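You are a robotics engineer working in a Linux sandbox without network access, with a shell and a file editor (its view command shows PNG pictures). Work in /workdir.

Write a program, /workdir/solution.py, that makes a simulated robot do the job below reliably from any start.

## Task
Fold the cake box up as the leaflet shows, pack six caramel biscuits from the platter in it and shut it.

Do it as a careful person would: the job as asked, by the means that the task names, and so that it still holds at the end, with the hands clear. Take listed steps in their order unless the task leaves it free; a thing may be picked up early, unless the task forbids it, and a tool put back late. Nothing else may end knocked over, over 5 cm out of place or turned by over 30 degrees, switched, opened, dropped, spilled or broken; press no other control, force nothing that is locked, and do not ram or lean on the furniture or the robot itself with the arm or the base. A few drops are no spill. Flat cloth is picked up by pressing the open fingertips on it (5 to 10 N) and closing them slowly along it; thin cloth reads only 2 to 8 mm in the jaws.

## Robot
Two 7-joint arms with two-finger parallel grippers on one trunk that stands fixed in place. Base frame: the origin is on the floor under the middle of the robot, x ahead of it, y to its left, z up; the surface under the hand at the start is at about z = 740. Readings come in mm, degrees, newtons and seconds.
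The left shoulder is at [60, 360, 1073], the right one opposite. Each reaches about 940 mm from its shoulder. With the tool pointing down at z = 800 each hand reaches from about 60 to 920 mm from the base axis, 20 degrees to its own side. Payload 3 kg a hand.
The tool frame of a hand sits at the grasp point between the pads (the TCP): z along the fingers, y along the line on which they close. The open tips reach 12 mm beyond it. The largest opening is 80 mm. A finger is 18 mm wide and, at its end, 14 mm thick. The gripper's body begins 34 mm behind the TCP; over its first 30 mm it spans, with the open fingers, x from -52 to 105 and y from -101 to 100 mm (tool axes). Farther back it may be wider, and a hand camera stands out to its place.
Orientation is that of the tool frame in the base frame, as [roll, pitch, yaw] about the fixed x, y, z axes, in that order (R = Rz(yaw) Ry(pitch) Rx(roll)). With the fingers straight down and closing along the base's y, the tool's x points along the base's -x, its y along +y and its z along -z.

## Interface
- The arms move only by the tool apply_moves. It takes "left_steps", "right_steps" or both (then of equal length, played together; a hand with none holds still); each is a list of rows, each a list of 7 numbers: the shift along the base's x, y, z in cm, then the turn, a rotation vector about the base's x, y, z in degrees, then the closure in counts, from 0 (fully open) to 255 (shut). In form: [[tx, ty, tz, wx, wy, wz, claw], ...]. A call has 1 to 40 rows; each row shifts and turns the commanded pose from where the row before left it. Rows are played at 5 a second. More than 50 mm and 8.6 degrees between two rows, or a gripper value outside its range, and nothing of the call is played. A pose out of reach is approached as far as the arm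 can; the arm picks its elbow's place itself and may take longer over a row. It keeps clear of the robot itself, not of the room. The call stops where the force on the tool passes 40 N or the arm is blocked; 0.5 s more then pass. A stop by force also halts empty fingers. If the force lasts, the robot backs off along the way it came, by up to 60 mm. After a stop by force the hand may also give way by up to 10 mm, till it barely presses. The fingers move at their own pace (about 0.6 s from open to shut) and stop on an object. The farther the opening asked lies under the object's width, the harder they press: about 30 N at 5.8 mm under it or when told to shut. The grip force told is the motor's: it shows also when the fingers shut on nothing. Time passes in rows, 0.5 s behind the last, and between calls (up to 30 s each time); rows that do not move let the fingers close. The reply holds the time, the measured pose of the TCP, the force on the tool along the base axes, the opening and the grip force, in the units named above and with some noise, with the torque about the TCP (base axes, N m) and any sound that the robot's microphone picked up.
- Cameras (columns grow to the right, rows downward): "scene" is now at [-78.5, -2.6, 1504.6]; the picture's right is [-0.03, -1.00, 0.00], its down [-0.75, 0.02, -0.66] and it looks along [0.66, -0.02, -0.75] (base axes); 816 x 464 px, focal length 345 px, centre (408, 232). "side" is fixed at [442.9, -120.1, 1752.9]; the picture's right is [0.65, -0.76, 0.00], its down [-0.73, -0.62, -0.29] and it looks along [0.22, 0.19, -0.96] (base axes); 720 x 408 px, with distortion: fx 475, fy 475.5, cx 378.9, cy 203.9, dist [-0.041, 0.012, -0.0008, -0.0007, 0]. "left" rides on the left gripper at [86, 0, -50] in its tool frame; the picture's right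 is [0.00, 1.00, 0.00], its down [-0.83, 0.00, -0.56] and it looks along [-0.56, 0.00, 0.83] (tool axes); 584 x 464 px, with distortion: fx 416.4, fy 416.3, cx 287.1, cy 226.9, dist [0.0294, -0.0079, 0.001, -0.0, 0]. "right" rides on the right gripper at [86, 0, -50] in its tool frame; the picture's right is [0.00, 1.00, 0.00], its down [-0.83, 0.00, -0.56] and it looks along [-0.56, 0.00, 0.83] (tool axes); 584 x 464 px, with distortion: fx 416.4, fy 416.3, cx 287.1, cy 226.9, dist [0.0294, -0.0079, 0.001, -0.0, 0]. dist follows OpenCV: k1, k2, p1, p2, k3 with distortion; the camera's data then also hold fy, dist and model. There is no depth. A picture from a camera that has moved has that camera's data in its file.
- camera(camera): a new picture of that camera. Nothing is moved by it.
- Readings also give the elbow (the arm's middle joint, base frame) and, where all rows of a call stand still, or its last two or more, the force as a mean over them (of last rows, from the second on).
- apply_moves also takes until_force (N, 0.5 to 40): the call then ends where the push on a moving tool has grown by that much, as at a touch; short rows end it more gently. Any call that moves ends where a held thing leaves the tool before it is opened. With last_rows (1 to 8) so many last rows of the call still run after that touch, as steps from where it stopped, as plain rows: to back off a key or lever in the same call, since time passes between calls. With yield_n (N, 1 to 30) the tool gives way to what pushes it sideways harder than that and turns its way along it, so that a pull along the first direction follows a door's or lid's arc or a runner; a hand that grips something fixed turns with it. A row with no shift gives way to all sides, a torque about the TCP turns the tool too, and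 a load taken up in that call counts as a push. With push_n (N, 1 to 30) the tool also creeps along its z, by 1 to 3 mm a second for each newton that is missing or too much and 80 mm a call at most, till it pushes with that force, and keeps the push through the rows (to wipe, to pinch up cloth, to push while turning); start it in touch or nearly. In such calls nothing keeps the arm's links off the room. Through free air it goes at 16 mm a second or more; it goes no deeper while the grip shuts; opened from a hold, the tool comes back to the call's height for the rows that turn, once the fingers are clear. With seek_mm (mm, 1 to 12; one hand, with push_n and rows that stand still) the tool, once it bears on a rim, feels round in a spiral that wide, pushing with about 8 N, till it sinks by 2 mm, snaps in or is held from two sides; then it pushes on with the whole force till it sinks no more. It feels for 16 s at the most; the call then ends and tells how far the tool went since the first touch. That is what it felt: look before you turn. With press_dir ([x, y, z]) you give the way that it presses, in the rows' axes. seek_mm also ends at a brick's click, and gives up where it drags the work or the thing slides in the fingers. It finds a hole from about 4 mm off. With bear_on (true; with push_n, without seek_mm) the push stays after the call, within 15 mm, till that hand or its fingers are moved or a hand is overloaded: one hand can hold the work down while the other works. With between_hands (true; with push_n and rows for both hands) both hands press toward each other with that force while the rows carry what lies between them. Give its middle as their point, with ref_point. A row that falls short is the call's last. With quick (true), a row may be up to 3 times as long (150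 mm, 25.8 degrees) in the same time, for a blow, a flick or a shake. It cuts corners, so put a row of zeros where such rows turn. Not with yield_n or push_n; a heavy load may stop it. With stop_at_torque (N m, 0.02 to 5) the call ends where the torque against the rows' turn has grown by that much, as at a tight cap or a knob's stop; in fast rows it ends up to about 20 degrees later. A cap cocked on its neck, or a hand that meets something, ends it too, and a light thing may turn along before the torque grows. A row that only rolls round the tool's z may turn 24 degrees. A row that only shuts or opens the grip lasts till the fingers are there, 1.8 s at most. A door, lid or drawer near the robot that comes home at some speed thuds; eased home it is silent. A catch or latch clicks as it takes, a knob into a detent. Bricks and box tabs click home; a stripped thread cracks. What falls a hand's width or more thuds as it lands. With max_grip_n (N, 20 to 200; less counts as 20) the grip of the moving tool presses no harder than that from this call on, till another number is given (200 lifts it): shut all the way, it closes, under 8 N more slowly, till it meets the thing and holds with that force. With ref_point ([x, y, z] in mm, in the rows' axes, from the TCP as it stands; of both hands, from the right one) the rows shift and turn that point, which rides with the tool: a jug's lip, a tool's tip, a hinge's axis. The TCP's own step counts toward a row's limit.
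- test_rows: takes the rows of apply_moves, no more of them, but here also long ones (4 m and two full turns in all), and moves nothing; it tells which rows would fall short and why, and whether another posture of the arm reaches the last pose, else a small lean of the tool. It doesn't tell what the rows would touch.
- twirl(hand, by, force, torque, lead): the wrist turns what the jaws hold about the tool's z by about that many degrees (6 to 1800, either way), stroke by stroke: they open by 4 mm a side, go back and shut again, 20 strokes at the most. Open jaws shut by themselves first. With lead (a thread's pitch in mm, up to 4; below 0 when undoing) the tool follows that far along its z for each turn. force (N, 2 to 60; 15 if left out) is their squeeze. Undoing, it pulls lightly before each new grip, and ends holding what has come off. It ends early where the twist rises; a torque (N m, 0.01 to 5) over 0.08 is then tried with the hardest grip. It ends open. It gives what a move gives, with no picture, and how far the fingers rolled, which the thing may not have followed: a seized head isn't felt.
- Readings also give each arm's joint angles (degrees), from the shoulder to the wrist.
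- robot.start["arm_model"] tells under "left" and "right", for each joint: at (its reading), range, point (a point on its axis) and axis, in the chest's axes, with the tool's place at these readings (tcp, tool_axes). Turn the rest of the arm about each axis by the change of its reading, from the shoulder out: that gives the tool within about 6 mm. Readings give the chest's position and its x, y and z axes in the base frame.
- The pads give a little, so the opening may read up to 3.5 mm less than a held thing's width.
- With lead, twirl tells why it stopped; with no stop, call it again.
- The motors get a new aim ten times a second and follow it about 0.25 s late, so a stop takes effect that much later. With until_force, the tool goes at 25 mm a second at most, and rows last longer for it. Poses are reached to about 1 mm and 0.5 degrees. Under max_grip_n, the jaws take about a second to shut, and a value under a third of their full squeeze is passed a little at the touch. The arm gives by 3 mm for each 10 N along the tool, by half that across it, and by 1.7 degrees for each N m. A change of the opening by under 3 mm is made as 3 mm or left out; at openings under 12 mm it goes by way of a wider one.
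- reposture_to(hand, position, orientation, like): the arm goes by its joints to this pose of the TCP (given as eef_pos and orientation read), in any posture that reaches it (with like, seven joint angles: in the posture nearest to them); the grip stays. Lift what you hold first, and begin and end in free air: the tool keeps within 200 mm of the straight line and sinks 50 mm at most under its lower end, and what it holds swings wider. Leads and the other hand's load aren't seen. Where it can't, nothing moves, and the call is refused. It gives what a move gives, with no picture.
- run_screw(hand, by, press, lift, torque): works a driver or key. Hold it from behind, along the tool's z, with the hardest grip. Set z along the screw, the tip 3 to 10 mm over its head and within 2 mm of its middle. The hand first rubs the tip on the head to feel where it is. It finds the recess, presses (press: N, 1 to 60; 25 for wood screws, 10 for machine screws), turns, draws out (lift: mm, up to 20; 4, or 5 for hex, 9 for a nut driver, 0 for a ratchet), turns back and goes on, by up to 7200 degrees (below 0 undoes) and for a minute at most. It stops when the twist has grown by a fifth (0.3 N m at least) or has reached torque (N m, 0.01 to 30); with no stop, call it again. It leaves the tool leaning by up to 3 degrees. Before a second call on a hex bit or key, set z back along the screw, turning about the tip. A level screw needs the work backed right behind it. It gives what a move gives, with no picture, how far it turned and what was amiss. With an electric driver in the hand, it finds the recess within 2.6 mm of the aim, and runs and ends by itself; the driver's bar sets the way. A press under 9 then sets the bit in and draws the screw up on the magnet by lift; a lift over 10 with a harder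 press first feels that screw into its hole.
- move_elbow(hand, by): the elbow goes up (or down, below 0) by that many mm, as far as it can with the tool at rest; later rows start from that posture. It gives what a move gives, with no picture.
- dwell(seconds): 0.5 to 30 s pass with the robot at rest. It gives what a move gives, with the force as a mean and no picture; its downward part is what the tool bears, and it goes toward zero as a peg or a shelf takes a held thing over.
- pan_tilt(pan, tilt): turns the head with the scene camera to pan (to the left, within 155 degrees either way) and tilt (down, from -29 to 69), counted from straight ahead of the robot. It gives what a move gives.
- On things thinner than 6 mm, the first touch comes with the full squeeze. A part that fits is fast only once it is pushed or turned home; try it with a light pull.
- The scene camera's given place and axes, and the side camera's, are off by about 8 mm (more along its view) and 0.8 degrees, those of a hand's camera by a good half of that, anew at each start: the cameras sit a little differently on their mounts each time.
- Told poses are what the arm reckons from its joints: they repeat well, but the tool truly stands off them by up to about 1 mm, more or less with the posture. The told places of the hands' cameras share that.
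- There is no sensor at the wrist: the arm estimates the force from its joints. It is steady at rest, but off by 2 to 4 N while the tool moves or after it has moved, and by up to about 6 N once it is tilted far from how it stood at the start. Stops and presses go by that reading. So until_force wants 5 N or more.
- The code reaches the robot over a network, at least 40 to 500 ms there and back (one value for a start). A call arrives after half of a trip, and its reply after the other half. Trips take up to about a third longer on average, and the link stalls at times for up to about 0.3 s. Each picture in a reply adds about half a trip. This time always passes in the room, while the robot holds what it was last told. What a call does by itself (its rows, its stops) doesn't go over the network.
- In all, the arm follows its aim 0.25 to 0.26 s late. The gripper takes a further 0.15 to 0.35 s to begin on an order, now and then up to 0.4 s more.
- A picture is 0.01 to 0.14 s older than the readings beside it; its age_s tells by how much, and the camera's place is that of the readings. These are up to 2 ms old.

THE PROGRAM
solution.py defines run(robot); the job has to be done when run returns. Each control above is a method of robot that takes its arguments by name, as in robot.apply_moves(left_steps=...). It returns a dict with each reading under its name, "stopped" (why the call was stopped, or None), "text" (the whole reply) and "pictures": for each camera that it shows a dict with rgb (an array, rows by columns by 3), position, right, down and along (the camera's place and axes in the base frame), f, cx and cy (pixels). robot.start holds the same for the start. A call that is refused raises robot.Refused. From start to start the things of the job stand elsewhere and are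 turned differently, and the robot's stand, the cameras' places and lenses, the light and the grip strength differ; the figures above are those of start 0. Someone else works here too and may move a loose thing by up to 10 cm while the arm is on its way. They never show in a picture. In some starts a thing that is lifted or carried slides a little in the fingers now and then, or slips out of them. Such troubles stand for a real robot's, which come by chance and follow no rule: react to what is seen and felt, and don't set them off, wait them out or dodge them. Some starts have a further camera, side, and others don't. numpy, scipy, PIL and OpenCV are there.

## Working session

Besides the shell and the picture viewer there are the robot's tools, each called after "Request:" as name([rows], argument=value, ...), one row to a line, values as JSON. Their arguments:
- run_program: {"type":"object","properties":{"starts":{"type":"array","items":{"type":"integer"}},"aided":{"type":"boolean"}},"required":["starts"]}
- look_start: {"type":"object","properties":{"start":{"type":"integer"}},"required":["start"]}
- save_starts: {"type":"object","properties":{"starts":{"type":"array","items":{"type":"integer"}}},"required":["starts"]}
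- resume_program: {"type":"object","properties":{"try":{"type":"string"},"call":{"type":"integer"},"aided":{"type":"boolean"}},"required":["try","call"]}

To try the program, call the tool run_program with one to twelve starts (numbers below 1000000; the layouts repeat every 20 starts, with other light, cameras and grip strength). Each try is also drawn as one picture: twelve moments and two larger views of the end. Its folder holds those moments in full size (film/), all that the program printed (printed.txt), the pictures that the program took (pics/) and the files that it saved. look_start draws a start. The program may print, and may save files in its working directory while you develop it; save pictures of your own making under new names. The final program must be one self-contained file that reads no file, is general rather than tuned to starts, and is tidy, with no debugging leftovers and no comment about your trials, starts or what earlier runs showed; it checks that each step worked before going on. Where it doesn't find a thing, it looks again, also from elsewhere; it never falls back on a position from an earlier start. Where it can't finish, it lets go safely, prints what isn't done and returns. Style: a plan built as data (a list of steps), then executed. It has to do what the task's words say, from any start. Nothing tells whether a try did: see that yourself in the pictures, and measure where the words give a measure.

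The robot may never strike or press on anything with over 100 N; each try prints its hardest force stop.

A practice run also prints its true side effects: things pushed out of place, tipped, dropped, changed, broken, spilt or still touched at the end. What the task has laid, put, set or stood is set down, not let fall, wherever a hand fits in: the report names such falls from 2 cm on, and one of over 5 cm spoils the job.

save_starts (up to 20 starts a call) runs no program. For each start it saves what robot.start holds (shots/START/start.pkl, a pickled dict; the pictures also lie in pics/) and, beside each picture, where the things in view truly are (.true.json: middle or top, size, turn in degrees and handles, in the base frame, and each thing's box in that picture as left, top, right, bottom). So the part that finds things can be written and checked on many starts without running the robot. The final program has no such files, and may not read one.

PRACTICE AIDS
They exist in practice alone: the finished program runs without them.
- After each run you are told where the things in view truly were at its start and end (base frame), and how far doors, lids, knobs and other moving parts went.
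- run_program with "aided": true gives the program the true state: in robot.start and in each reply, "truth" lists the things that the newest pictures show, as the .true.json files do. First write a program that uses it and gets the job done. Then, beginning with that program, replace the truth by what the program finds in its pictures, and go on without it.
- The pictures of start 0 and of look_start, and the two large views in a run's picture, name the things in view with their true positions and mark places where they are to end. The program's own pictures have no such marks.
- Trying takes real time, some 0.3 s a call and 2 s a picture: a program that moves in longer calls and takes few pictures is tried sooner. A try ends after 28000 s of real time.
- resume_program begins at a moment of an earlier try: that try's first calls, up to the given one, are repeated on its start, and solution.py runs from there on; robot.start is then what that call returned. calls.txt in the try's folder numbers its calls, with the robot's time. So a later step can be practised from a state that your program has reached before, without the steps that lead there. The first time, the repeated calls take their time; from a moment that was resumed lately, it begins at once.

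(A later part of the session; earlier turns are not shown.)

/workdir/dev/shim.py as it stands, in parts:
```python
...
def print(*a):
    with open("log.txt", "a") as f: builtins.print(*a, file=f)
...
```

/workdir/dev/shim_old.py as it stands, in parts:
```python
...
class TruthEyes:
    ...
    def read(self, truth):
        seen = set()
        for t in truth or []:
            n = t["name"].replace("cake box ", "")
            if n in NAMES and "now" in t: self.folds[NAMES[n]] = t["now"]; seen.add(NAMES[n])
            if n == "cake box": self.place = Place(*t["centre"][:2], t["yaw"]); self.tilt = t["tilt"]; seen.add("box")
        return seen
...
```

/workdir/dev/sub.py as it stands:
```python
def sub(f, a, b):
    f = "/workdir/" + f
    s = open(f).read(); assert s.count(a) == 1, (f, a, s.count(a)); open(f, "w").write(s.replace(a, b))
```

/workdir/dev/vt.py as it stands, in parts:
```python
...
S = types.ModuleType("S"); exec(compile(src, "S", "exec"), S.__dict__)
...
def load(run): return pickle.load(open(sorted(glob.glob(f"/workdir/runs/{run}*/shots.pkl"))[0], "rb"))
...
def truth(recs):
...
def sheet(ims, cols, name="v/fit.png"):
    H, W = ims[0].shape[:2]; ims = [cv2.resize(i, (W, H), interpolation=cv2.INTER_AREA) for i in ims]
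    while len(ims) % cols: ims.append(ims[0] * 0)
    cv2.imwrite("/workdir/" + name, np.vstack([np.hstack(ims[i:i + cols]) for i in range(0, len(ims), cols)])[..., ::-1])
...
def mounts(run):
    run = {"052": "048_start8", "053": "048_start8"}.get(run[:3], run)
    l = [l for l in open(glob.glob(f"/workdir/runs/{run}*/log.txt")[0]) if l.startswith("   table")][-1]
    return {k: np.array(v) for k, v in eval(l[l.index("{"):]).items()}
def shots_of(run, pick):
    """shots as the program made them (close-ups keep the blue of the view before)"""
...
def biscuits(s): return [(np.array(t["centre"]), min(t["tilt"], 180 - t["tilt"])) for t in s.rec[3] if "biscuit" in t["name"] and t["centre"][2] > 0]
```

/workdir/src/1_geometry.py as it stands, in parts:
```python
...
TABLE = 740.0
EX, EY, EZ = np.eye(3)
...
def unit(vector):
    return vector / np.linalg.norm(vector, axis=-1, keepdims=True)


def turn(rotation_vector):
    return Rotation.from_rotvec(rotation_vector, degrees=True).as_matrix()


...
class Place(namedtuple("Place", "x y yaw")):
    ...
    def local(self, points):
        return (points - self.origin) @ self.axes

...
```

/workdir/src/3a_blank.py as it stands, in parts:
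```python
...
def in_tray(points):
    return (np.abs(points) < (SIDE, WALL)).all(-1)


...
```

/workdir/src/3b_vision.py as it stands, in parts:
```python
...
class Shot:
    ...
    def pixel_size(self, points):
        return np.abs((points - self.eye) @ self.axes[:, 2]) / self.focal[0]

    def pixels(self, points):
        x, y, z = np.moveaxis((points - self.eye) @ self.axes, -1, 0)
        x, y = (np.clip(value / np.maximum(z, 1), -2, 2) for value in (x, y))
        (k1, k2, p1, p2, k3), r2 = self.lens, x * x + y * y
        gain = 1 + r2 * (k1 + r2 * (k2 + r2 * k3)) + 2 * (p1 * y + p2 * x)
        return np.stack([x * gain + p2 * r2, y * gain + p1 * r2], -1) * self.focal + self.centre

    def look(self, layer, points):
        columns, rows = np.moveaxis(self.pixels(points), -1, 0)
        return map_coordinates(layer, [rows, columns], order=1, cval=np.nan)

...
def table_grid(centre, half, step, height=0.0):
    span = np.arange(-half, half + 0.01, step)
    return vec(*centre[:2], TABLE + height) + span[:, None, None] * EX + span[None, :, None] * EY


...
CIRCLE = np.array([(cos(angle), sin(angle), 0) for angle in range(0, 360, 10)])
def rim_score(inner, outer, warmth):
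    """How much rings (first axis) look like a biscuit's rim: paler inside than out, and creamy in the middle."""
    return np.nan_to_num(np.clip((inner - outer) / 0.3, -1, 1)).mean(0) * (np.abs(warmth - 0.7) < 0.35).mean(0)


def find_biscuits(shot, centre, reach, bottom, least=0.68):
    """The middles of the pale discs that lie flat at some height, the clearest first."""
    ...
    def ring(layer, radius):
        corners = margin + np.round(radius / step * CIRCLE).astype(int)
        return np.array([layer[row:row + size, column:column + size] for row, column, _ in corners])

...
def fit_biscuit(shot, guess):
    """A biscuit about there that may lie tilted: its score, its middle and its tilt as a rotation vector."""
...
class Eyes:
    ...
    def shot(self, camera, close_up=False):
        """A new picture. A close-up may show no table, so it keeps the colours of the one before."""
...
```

View /workdir/v/fit.png

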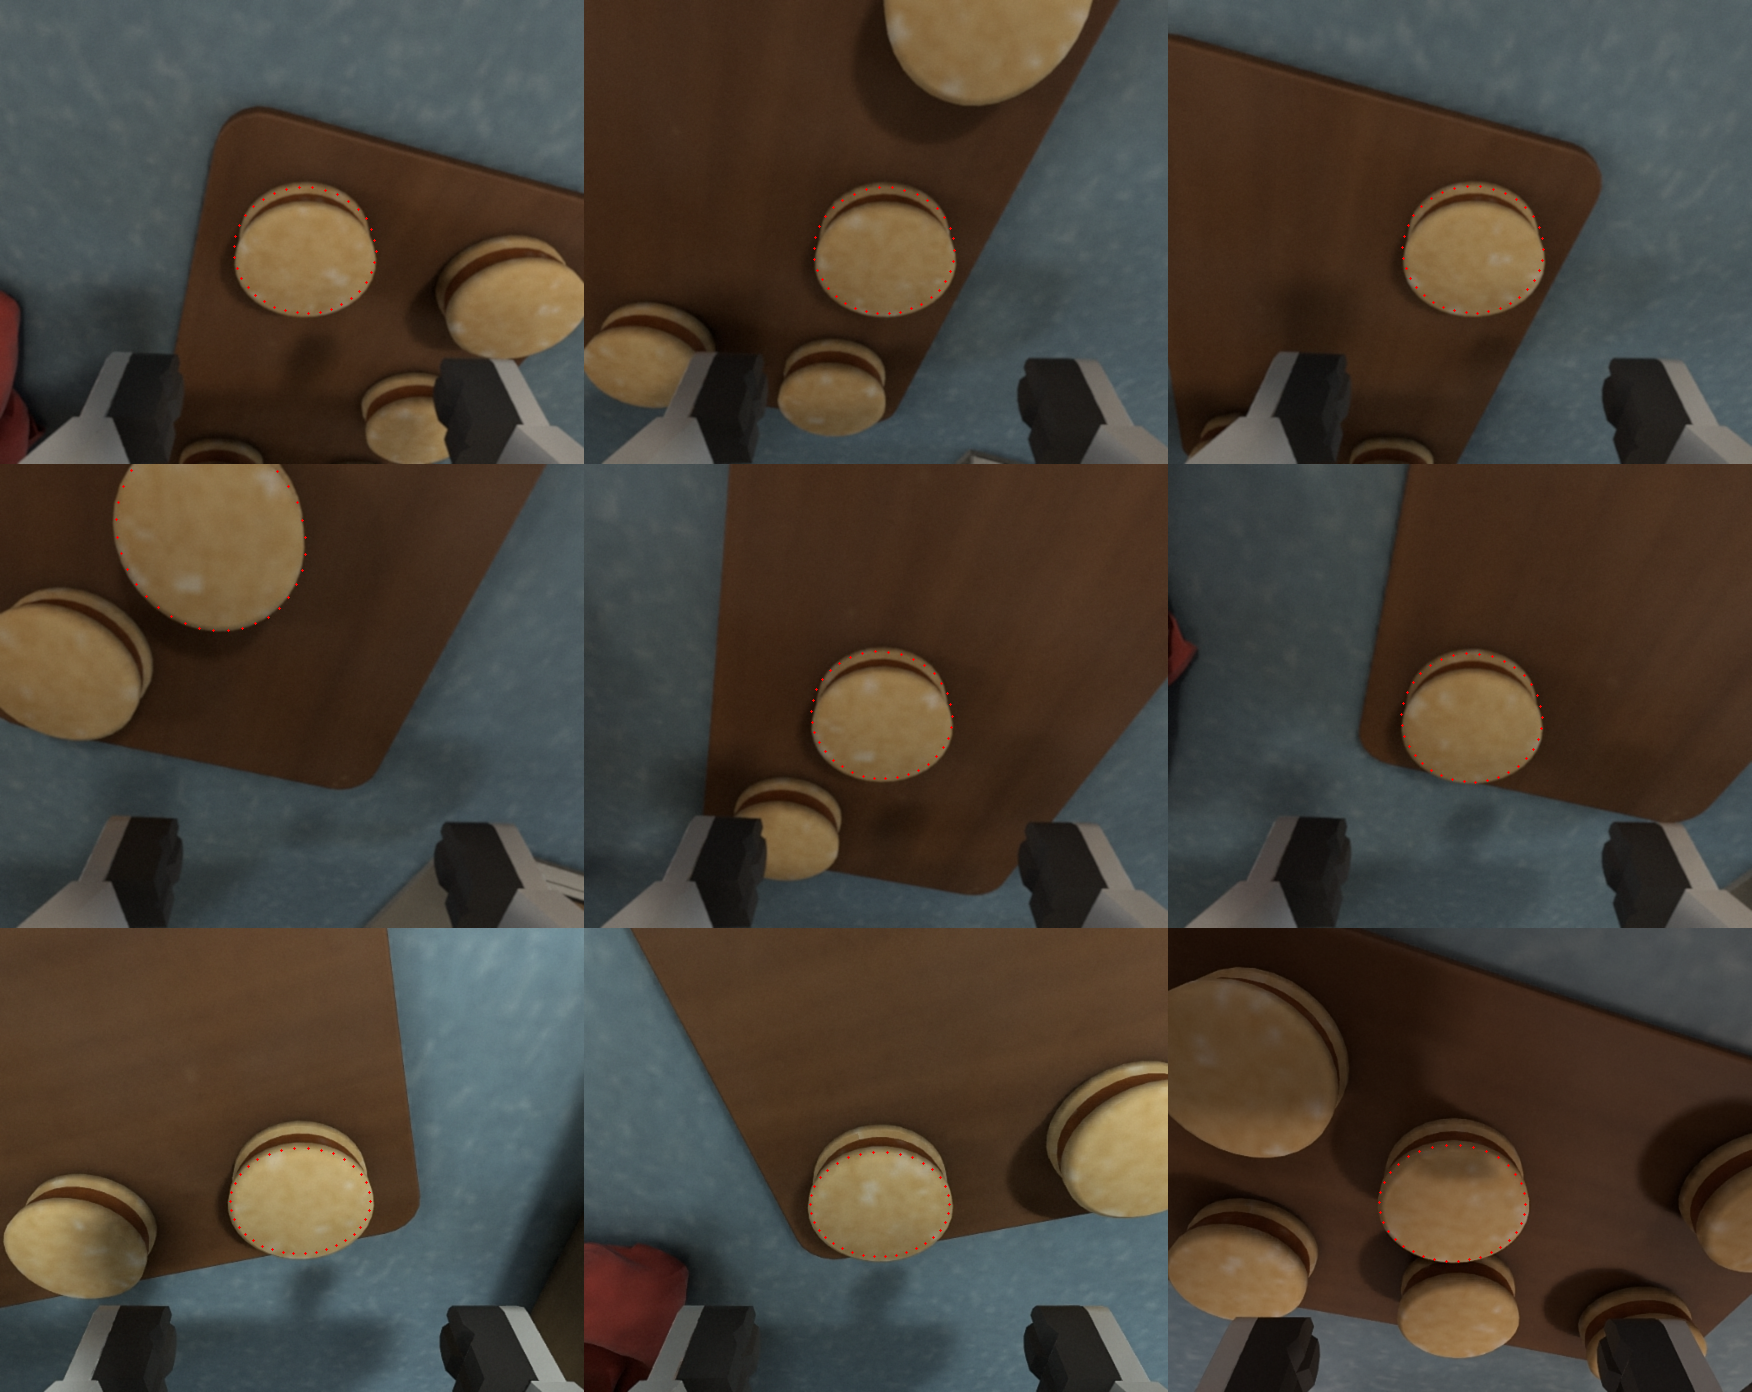

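```bash
cd /workdir/dev; cat > e1.py <<'E'
from sub import sub
F2, F3a, F3b, F4, F5 = ("src/" + n for n in ("2_arms.py", "3a_blank.py", "3b_vision.py", "4_steps.py", "5_plan.py"))
def between(f, a, b, new):
    s = open("/workdir/" + f).read(); i = s.index(a); j = s.index(b, i) if b else len(s)
    open("/workdir/" + f, "w").write(s[:i] + new + s[j:])
E
cp e1.py ed.py
cat >> e1.py <<'E'
between(F3b, "def fit_biscuit", "def find_table_edge", '''def fit_biscuit(shot, guess):
    """A biscuit about there that may lie tilted: its score, its middle and its tilt as a rotation vector."""
    def judge(poses, slack):
        axes, ray = turn(poses[:, 3:] @ (EX, EY)), unit(poses[:, :3] - shot.eye)
        out, up = np.einsum("nij,kj->kni", axes, CIRCLE), axes[..., 2]
        away = (out * ray).sum(-1, keepdims=True)
        across = unit(up * away - out * (up * ray).sum(-1, keepdims=True))

        def contrast(height):
            rim = poses[:, :3] + height * up + (RIM_RADIUS - RIM_HALF) * out + RIM_HALF * across
            return rim_contrast(*(shot.look(shot.pale, rim + by * across) for by in (-slack, slack)))

        lower_half = (contrast(-RIM_UP) - 0.4) * np.clip(-4 * away[..., 0] - 0.6, 0, 1)
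        middle = creamy(shot.look(shot.warmth, poses[:, :3] + RIM_UP * up + 12 * out))
        return (contrast(RIM_UP) + lower_half).mean(0) * middle - np.linalg.norm(poses[:, 3:], axis=1) / 1000

    tilts = [(0, 0)] + [tilt * way[:2] for tilt in (20, 40, 60) for way in CIRCLE[::4]]
    poses = np.array([(*point, *tilt) for point in table_grid(guess, 12, 3, guess[2] - TABLE).reshape(-1, 3) for tilt in tilts])
    pose = poses[judge(poses, 2.5).argmax()]
    moves = np.array(list(itertools.product((0, -1, 1), repeat=5)), float) @ block_diag(
        [EX, EY, 3 * unit(guess - shot.eye)], 4 * np.eye(2))
    for stride, slack in ((2, 2.5), (1, 1.5), (0.5, 0.9), (0.25, 0.5)):
        for _ in range(5):
            poses = pose + stride * moves
            pose = poses[judge(poses, max(slack, 1.5 * shot.pixel_size(guess))).argmax()]
    return judge(pose[None], 2)[0], pose[:3], pose[3:] @ (EX, EY)


RIM_HALF, RIM_RADIUS, RIM_UP = 2.5, 22.2, 6.0


''')
between(F3b, "def rim_score", "def find_biscuits", '''def rim_contrast(inner, outer):
    return np.nan_to_num(np.clip((inner - outer) / 0.3, -1, 1))


def creamy(warmths):
    return (np.abs(warmths - 0.7) < 0.35).mean(0)


''')
sub(F3b, "score = cv2.GaussianBlur(rim_score(ring(pale, 19), ring(pale, 25), ring(warmth, 12)), (0, 0), 1)",
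    "score = cv2.GaussianBlur(rim_contrast(ring(pale, 19), ring(pale, 25)).mean(0) * creamy(ring(warmth, 12)), (0, 0), 1)")
E
python3 e1.py
sed -i 's/run = {"052": "048_start8", "053": "048_start8"}.get(run\[:3\], run)/run = {"052": "048_start8", "053": "048_start8"}.get(run[:3], run)/' vt.py
cat > t10.py <<'E'
from vt import *
data = []
for run in ("046_start6", "048_start8", "048_start17", "048_start5", "048_start18"):
    data += shots_of(run, lambda i, rec, close: close and rec[0].startswith("pack") and rec[1] == "right" and rec[4]["right_eef_pos"][2] < 840)
tilted = shots_of("053", lambda i, rec, close: close and i in (7, 8, 10, 11, 13, 14))
def test(data, show=False):
    E = []
    for s in data:
        tcp = np.array(s.rec[4]["right_eef_pos"]); c, tilt = min(biscuits(s), key=lambda b: np.linalg.norm(b[0][:2] - tcp[:2]))
        if np.linalg.norm(c[:2] - tcp[:2]) > 40: continue
        f = S.find_biscuits(s, c, 30, 8, 0.3)
        if not len(f): print("none", s.i); continue
        t0 = time.time(); score, m, t = S.fit_biscuit(s, f[0] - 7 * S.EZ)
        away = S.unit((c - s.eye) * [1, 1, 0]); side = np.cross(S.EZ, away)
        E.append([score, (m - c) @ away, (m - c) @ side, (m - c)[2], t @ side, t @ away])
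        if show: print(s.i, np.array(E[-1]), tilt, round(np.linalg.norm(t)), f"{time.time() - t0:.2f}s")
    return np.array(E)
for S.RIM_HALF, S.RIM_RADIUS, S.RIM_UP in ((2.5, 22.2, 6), (2.5, 22.2, 6.5), (2, 22.2, 6.5), (3, 22.2, 6.5), (2.5, 22.5, 6.5), (2.5, 22.2, 7)):
    E = test(data); print(S.RIM_HALF, S.RIM_RADIUS, S.RIM_UP, len(E), "median", np.median(E, 0), "sd", E.std(0), "min", E[:, 0].min().round(2), np.abs(E).max(0))
S.RIM_HALF, S.RIM_RADIUS, S.RIM_UP = 2.5, 22.2, 6.5
test(tilted, True)
E
python3 t10.py
```

```text
2.5 22.2 6 39 median [ 1.19 -2.06  0.66  2.85  1.2   0.26] sd [0.02 0.91 0.87 0.82 0.76 0.69] min 1.14 [1.21 4.04 2.26 4.16 3.16 1.71]
2.5 22.2 6.5 39 median [ 1.19 -1.83  0.67  1.78  0.97  0.25] sd [0.02 0.86 0.86 0.86 0.8  0.67] min 1.14 [1.21 3.22 2.49 3.55 3.16 1.51]
2 22.2 6.5 39 median [ 1.19 -2.09  0.63  1.77  0.96  0.  ] sd [0.02 1.09 0.87 1.03 0.81 0.6 ] min 1.14 [1.21 4.04 2.42 4.16 2.45 1.49]
3 22.2 6.5 39 median [ 1.2  -1.45  0.53  1.77  1.22  0.23] sd [0.02 1.   0.87 1.16 0.81 0.73] min 1.14 [1.22 4.07 2.41 4.15 2.64 1.93]
2.5 22.5 6.5 39 median [ 1.19 -0.75  0.63  0.6   0.97  0.22] sd [0.02 0.93 0.84 1.01 0.85 0.52] min 1.14 [1.21 2.71 2.29 2.96 2.88 1.24]
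2.5 22.2 7 39 median [ 1.19 -1.36  0.56  1.15  0.    0.  ] sd [0.02 0.94 0.85 0.85 0.72 0.66] min 1.14 [1.21 2.82 2.25 2.37 2.91 1.24]
7 [ 1.15  0.04  0.09 -0.1  10.82 -1.5 ] 12 11 0.12s
8 [ 1.18 -0.69  1.23  0.32 -4.2  -9.92] 12 11 0.11s
10 [ 1.12  0.2   0.34  2.42  2.92 -0.05] 0 3 0.12s
11 [ 1.2  -1.54  1.3   1.32  0.88  0.24] 0 1 0.11s
13 [ 1.16 -1.48  0.12  0.64  2.81 16.61] 15 17 0.11s
14 [ 1.21 -0.24  0.37  0.56 12.9  -3.29] 15 13 0.12s
```

```bash
cd /workdir/dev; cp ed.py e1.py; cat >> e1.py <<'E'
sub(F3a, '''BISCUIT = 44.5      # a biscuit's width
BISCUIT_RIM = 17.0  # height of its upper rim
''', '''BISCUIT = 44.5      # a biscuit's width
BISCUIT_MIDDLE = 10.0   # height of its middle; the rims of its halves lie RIM over and under that
RIM = 7.0
''')
between(F3b, "def find_biscuits", "def find_table_edge", '''def find_discs(shot, centre, reach, bottom, least=0.68):
    """The middles of what looks like biscuits that lie flat at some height, the clearest first."""
    step, margin = 1.5, 21
    grid = table_grid(centre, reach + margin * step, step, bottom + BISCUIT_MIDDLE + RIM)
    pale, warmth, size = shot.look(shot.pale, grid), shot.look(shot.warmth, grid), len(grid) - 2 * margin

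    def ring(layer, radius):
        corners = margin + np.round(radius / step * CIRCLE).astype(int)
        return np.array([layer[row:row + size, column:column + size] for row, column, _ in corners])

    score = cv2.GaussianBlur(rim_contrast(ring(pale, 19), ring(pale, 25)).mean(0) * creamy(ring(warmth, 12)), (0, 0), 1)
    peaks = (score == cv2.dilate(score, np.ones((35, 35)))) & (score > least)
    return grid[margin:-margin, margin:-margin][peaks][np.argsort(-score[peaks])] - RIM * EZ


def fit_biscuit(shot, guess):
    """A biscuit about there that may lie tilted: its score, its middle and its tilt as a rotation vector."""
    def judge(poses, slack):
        axes, ray = turn(poses[:, 3:] @ (EX, EY)), unit(poses[:, :3] - shot.eye)
        out, up = np.einsum("nij,kj->kni", axes, CIRCLE), axes[..., 2]
        away = (out * ray).sum(-1, keepdims=True)
        across = unit(up * away - out * (up * ray).sum(-1, keepdims=True))

        def contrast(height):
            rim = poses[:, :3] + height * up + 20 * out + 2.5 * across
            return rim_contrast(*(shot.look(shot.pale, rim + by * across) for by in (-slack, slack)))

        lower_half = (contrast(-RIM) - 0.4) * np.clip(-4 * away[..., 0] - 0.6, 0, 1)
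        top = creamy(shot.look(shot.warmth, poses[:, :3] + RIM * up + 12 * out))
        return (contrast(RIM) + lower_half).mean(0) * top - np.linalg.norm(poses[:, 3:], axis=1) / 1000

    tilts = [(0, 0)] + [tilt * way[:2] for tilt in (20, 40, 60) for way in CIRCLE[::4]]
    poses = np.array([(*point, *tilt) for point in table_grid(guess, 12, 3, guess[2] - TABLE).reshape(-1, 3) for tilt in tilts])
    pose = poses[judge(poses, 2.5).argmax()]
    moves = np.array(list(itertools.product((0, -1, 1), repeat=5)), float) @ block_diag(
        [EX, EY, 3 * unit(guess - shot.eye)], 4 * np.eye(2))
    for stride, slack in ((2, 2.5), (1, 1.5), (0.5, 0.9), (0.25, 0.5)):
        for _ in range(5):
            poses = pose + stride * moves
            pose = poses[judge(poses, max(slack, 1.5 * shot.pixel_size(guess))).argmax()]
    return judge(pose[None], 2)[0], pose[:3], pose[3:] @ (EX, EY)


''')
E
python3 e1.py
cat > t12.py <<'E'
from vt import *
import sys
data = []
for run in ("046_start6", "048_start8", "048_start17", "048_start5", "048_start18", "052", "053"):
    d = shots_of(run, lambda i, rec, close: rec[1] != "scene" and (rec[0].startswith(("pack", "lies", "fix", "drop")) or run in ("052", "053")))
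    for s in d: s.run = run
    data += d
print(len(data))
def one(k):
    s = data[k]; T = biscuits(s); out = []
    tcp = np.array(s.rec[4][s.camera + "_eef_pos"]); close = tcp[2] < 900
    place = truth([s.rec])[0]
    if not close and place is None: return out
    centre, reach = (tcp, 80) if close else (place, 140)
    got = {}
    t0 = time.time()
    for bottom in (5, 22):
        for g in S.find_discs(s, centre, reach, bottom, 0.3):
            score, m, t = S.fit_biscuit(s, g)
            j = int(np.argmin([np.linalg.norm(c - m) for c, _ in T])) if T else None
            if j is not None and np.linalg.norm(T[j][0] - m) < 15:
                if j not in got or got[j][0] < score: got[j] = (score, m - T[j][0], np.linalg.norm(t), T[j][1])
            else: out.append(("false", s.run, s.i, s.camera, close, score, m - (T[j][0] if j is not None else 0), np.linalg.norm(t), 0, False))
    for j, (c, tilt) in enumerate(T):
        if np.abs(c[:2] - np.array(centre[:2])).max() < (40 if close else 120):
            tray = place is not None and bool(S.in_tray(place.local(c)[:2]))
            out.append(("true", s.run, s.i, s.camera, close, *got.get(j, (0, np.zeros(3), 0, tilt)), tray))
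    out.append(("time", time.time() - t0))
    return out
from multiprocessing import Pool
R = sum(Pool(8).map(one, range(len(data))), [])
pickle.dump(R, open("/tmp/t12.pkl", "wb"))
print("time", np.percentile([r[1] for r in R if r[0] == "time"], [50, 100]))
for close in (True, False):
    for cam in S.HANDS:
        T = [r for r in R if r[0] == "true" and r[4] == close and r[3] == cam and r[8] < 5]
        if T: print(close, cam, len(T), "score pct", np.percentile([r[5] for r in T], [0, 5, 25, 50]), "err mean", np.mean([r[6] for r in T], 0), "max", np.abs([r[6] for r in T]).max(0), "tilt", np.percentile([r[7] for r in T], [50, 95, 100]))
for r in R:
    if r[0] == "true" and r[8] >= 5: print(r)
for r in sorted([r for r in R if r[0] == "false"], key=lambda r: -r[5])[:12]: print(r)
E
nproc; time python3 t12.py | sed 's/np.float64//g; s/array//g; s/np.True_/T/g; s/np.False_/F/g; s/\(\.[0-9][0-9]\)[0-9]*/\1/g'
```

```text
2
228
time [ 3.14 15.02]
True right 46 score pct [0.79 1.14 1.18 1.19] err mean [-0.29  0.45 -0.49] max [3.55 3.37 5.21] tilt [1.12 2.17 8.94]
False left 180 score pct [0.   0.77 0.88 0.94] err mean [-0.74  0.73  0.62] max [ 3.13 11.97 10.52] tilt [ 6.6  15.46 16.84]
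False right 380 score pct [0. 0. 0. 0.] err mean [-0.38  1.62 -1.17] max [ 2.64 12.41  9.14] tilt [ 0.    9.06 26.72]
('true', '053', 7, 'right', T, (1.13), ([-0.66,  0.94, -2.4 ]), (9.24), 12, False)
('true', '053', 8, 'right', T, (1.17), ([ 1.05,  0.9 , -2.67]), (10.51), 12, False)
('true', '053', 9, 'right', T, (1.18), ([ 1.69,  1.08, -2.88]), (10.29), 12, False)
('true', '053', 13, 'right', T, (1.17), ([-0.55,  1.03, -2.95]), (15.52), 15, False)
('true', '053', 14, 'right', T, (1.21), ([ 1.09,  0.64, -1.84]), (13.30), 15, False)
('true', '053', 15, 'right', T, (1.21), ([ 1.01,  0.68, -1.9 ]), (13.39), 15, False)
('true', '053', 17, 'right', T, (1.20), ([ 0.79,  0.49, -1.83]), (13.30), 15, False)
('true', '053', 18, 'right', T, (1.21), ([ 1.19,  0.63, -1.83]), (13.39), 15, False)
('true', '053', 20, 'right', T, (1.20), ([ 0.26,  0.04, -0.63]), (13.90), 15, False)
('true', '053', 21, 'right', T, (1.21), ([ 0.92,  0.7 , -1.85]), (13.39), 15, False)
('true', '053', 23, 'right', T, (1.21), ([ 1.2 ,  0.77, -1.86]), (13.39), 15, False)
('true', '053', 24, 'right', T, (1.21), ([ 1.1 ,  0.81, -1.79]), (13.30), 15, False)
('true', '053', 26, 'right', T, (1.21), ([ 0.99,  0.8 , -1.83]), (13.30), 15, False)
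('true', '053', 27, 'right', T, (1.21), ([ 1.15,  0.63, -1.78]), (12.81), 15, False)
('true', '053', 29, 'right', T, (1.20), ([-0.04, -0.06, -0.02]), (14.68), 15, False)
('true', '053', 30, 'right', T, (1.21), ([ 2.69,  1.07, -3.16]), (12.53), 15, False)
('true', '053', 32, 'right', T, (1.21), ([ 0.42,  0.38, -0.61]), (14.17), 15, False)
('true', '053', 33, 'right', T, (1.21), ([ 1.12,  0.7 , -1.93]), (13.39), 15, False)
('true', '053', 35, 'right', T, (1.21), ([ 1.54,  0.83, -1.95]), (13.39), 15, False)
('true', '053', 36, 'right', T, (1.21), ([ 0.88,  0.32, -1.88]), (13.39), 15, False)
('true', '053', 38, 'right', T, (1.21), ([-0.3 ,  0.02, -0.04]), (14.75), 15, False)
('true', '053', 39, 'right', T, (1.21), ([ 1.48,  0.77, -2.39]), (12.81), 15, False)
('true', '053', 41, 'right', T, (1.21), ([-0.02,  0.05, -0.63]), (14.27), 15, False)
('true', '053', 42, 'right', T, (1.21), ([ 1.42,  0.83, -2.43]), (13.39), 15, False)
('true', '053', 44, 'right', T, (1.21), ([ 1.14,  0.5 , -1.83]), (13.30), 15, False)
('true', '053', 45, 'right', T, (1.21), ([ 1.61,  0.87, -2.53]), (13.39), 15, False)
('true', '053', 47, 'right', T, (1.21), ([ 0.02,  0.33, -0.61]), (14.17), 15, False)
('true', '053', 48, 'right', T, (1.21), ([ 1.12,  0.81, -1.77]), (13.30), 15, False)
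('false', '048_start5', 123, 'left', F, (1.12), ([ 0.68, 12.42,  9.68]), (7.21), 0, False)
('false', '048_start8', 99, 'left', F, (1.08), ([ -0.67, -11.6 ,  -9.98]), (5.65), 0, False)
('false', '048_start8', 95, 'left', F, (1.07), ([ -1.28, -13.  , -10.94]), (7.28), 0, False)
('false', '048_start17', 117, 'right', F, (1.04), ([ 37.76, -65.54,  66.67]), (55.59), 0, False)
('false', '052', 8, 'right', F, (1.04), ([ 35.92, -66.68,  66.79]), (54.63), 0, False)
('false', '046_start6', 124, 'right', F, (1.04), ([ 24.05, -66.23,  67.29]), (56.55), 0, False)
('false', '048_start17', 105, 'right', F, (1.01), ([-0.53, 12.44, -9.44]), (5.0), 0, False)
('false', '048_start17', 105, 'right', F, (0.99), ([ -0.4 ,  13.84, -10.55]), (5.09), 0, False)
('false', '048_start17', 113, 'right', F, (0.98), ([-0.52, 13.21, -9.57]), (5.0), 0, False)
('false', '048_start8', 136, 'right', F, (0.98), ([ 12.7 , -71.13,  63.04]), (54.92), 0, False)
('false', '048_start17', 109, 'right', F, (0.98), ([-0.24, 13.09, -9.84]), (5.09), 0, False)
('false', '048_start17', 109, 'right', F, (0.97), ([-0.28, 12.72, -9.56]), (5.09), 0, False)
real	2m48.766s
user	5m23.188s
sys	0m3.516s
```

```bash
cd /workdir/dev; cat > t13.py <<'E'
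from vt import *
R = pickle.load(open("/tmp/t12.pkl", "rb"))
from collections import defaultdict
D = defaultdict(list)
for r in R:
    if r[0] == "true" and not r[4]: D[r[1], r[2], r[3]].append(round(float(r[5]), 2))
for k, v in list(D.items()):
    if k[0] in ("048_start17", "052"): print(k, v)
ss = shots_of("048_start17", lambda i, rec, close: i in (116, 117))
ims = []
for s in ss:
    place = truth([s.rec])[0]; im = np.ascontiguousarray(s.rgb).copy()
    for bottom in (3, 22):
        for g in S.find_discs(s, place, 140, bottom, 0.3):
            score, m, t = S.fit_biscuit(s, g); A = S.turn(t)
            if score > 0.5:
                for p in s.pixels(m + 7 * A[:, 2] + 22.2 * S.CIRCLE @ A.T): cv2.circle(im, tuple(int(v) for v in p), 1, (255, 0, 0), -1)
                cv2.putText(im, f"{score:.2f}", tuple(int(v) for v in s.pixels(m)), 0, 0.4, (0, 0, 255))
    print(len(S.find_discs(s, place, 110, 3)))
    ims.append(im)
sheet(ims, 2)
E
python3 t13.py
```

```text
('048_start17', 96, 'left') [0.97]
('048_start17', 97, 'right') [1.22]
('048_start17', 100, 'left') [0.98, 1.1]
('048_start17', 101, 'right') [1.23, 1.2]
('048_start17', 104, 'left') [0.98, 1.09, 0.86]
('048_start17', 105, 'right') [0.0, 1.21, 1.21]
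('048_start17', 108, 'left') [0.98, 1.1, 0.86, 0.92]
('048_start17', 109, 'right') [0.0, 0.95, 1.22, 1.22]
('048_start17', 112, 'left') [0.98, 1.11, 0.87, 0.91, 0.87]
('048_start17', 113, 'right') [0.98, 0.94, 1.0, 1.22, 0.96]
('048_start17', 116, 'left') [0.98, 1.1, 0.86, 0.0, 0.87, 0.93]
('048_start17', 117, 'right') [0.99, 0.94, 1.0, 0.92, 0.95, 0.95]
('052', 3, 'left') [0.97, 1.12, 0.89, 0.95, 0.88]
('052', 4, 'right') [0.98, 0.94, 1.01, 1.22, 0.97]
('052', 7, 'left') [0.98, 1.12, 0.89, 0.96, 0.87, 0.94]
('052', 8, 'right') [0.98, 0.95, 1.01, 0.93, 0.96, 0.89]
('052', 11, 'left') [0.97, 1.12, 0.88, 0.95, 0.88]
('052', 12, 'right') [0.97, 0.95, 1.01, 1.22, 0.96]
('052', 15, 'right') [0.0, 0.0, 0.0, 0.0, 0.0]
('052', 17, 'right') [0.0, 0.0, 0.0, 0.0, 0.0]
('052', 19, 'right') [0.0, 0.0, 0.0, 0.0, 0.0]
('052', 20, 'left') [0.98, 1.12, 0.89, 0.94, 0.88]
('052', 21, 'right') [0.97, 0.94, 0.99, 1.2, 0.95]
('052', 24, 'right') [0.0, 0.0, 0.0, 0.0, 0.0]
('052', 26, 'right') [0.0, 0.0, 0.0, 0.0, 0.0]
('052', 28, 'right') [0.0, 0.0, 0.0, 0.0, 0.0]
('052', 29, 'left') [0.98, 1.11, 0.88, 0.95, 0.88]
('052', 30, 'right') [0.98, 0.94, 1.01, 1.21, 0.96]
('052', 33, 'right') [0.0, 0.0, 0.0, 0.0, 0.0]
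('052', 35, 'right') [0.0, 0.0, 0.0, 0.0, 0.0]
('052', 37, 'right') [0.0, 0.0, 0.0, 0.0, 0.0]
('052', 38, 'left') [0.96, 1.12, 0.87, 0.95, 0.88]
('052', 39, 'right') [0.97, 0.94, 1.0, 1.22, 0.97]
('052', 42, 'right') [0.0, 0.0, 0.0, 0.0, 0.0]
('052', 44, 'right') [0.0, 0.0, 0.0, 0.0, 0.0]
('052', 46, 'right') [0.0, 0.0, 0.0, 0.0, 0.0]
('052', 47, 'left') [0.96, 1.11, 0.9, 0.95, 0.88]
('052', 48, 'right') [0.98, 0.94, 1.0, 1.22, 0.96]
('052', 51, 'right') [0.0, 0.0, 0.0, 0.0, 0.0]
('052', 53, 'right') [0.0, 0.0, 0.0, 0.0, 0.0]
('052', 55, 'right') [0.0, 0.0, 0.0, 0.0, 0.0]
6
6
```

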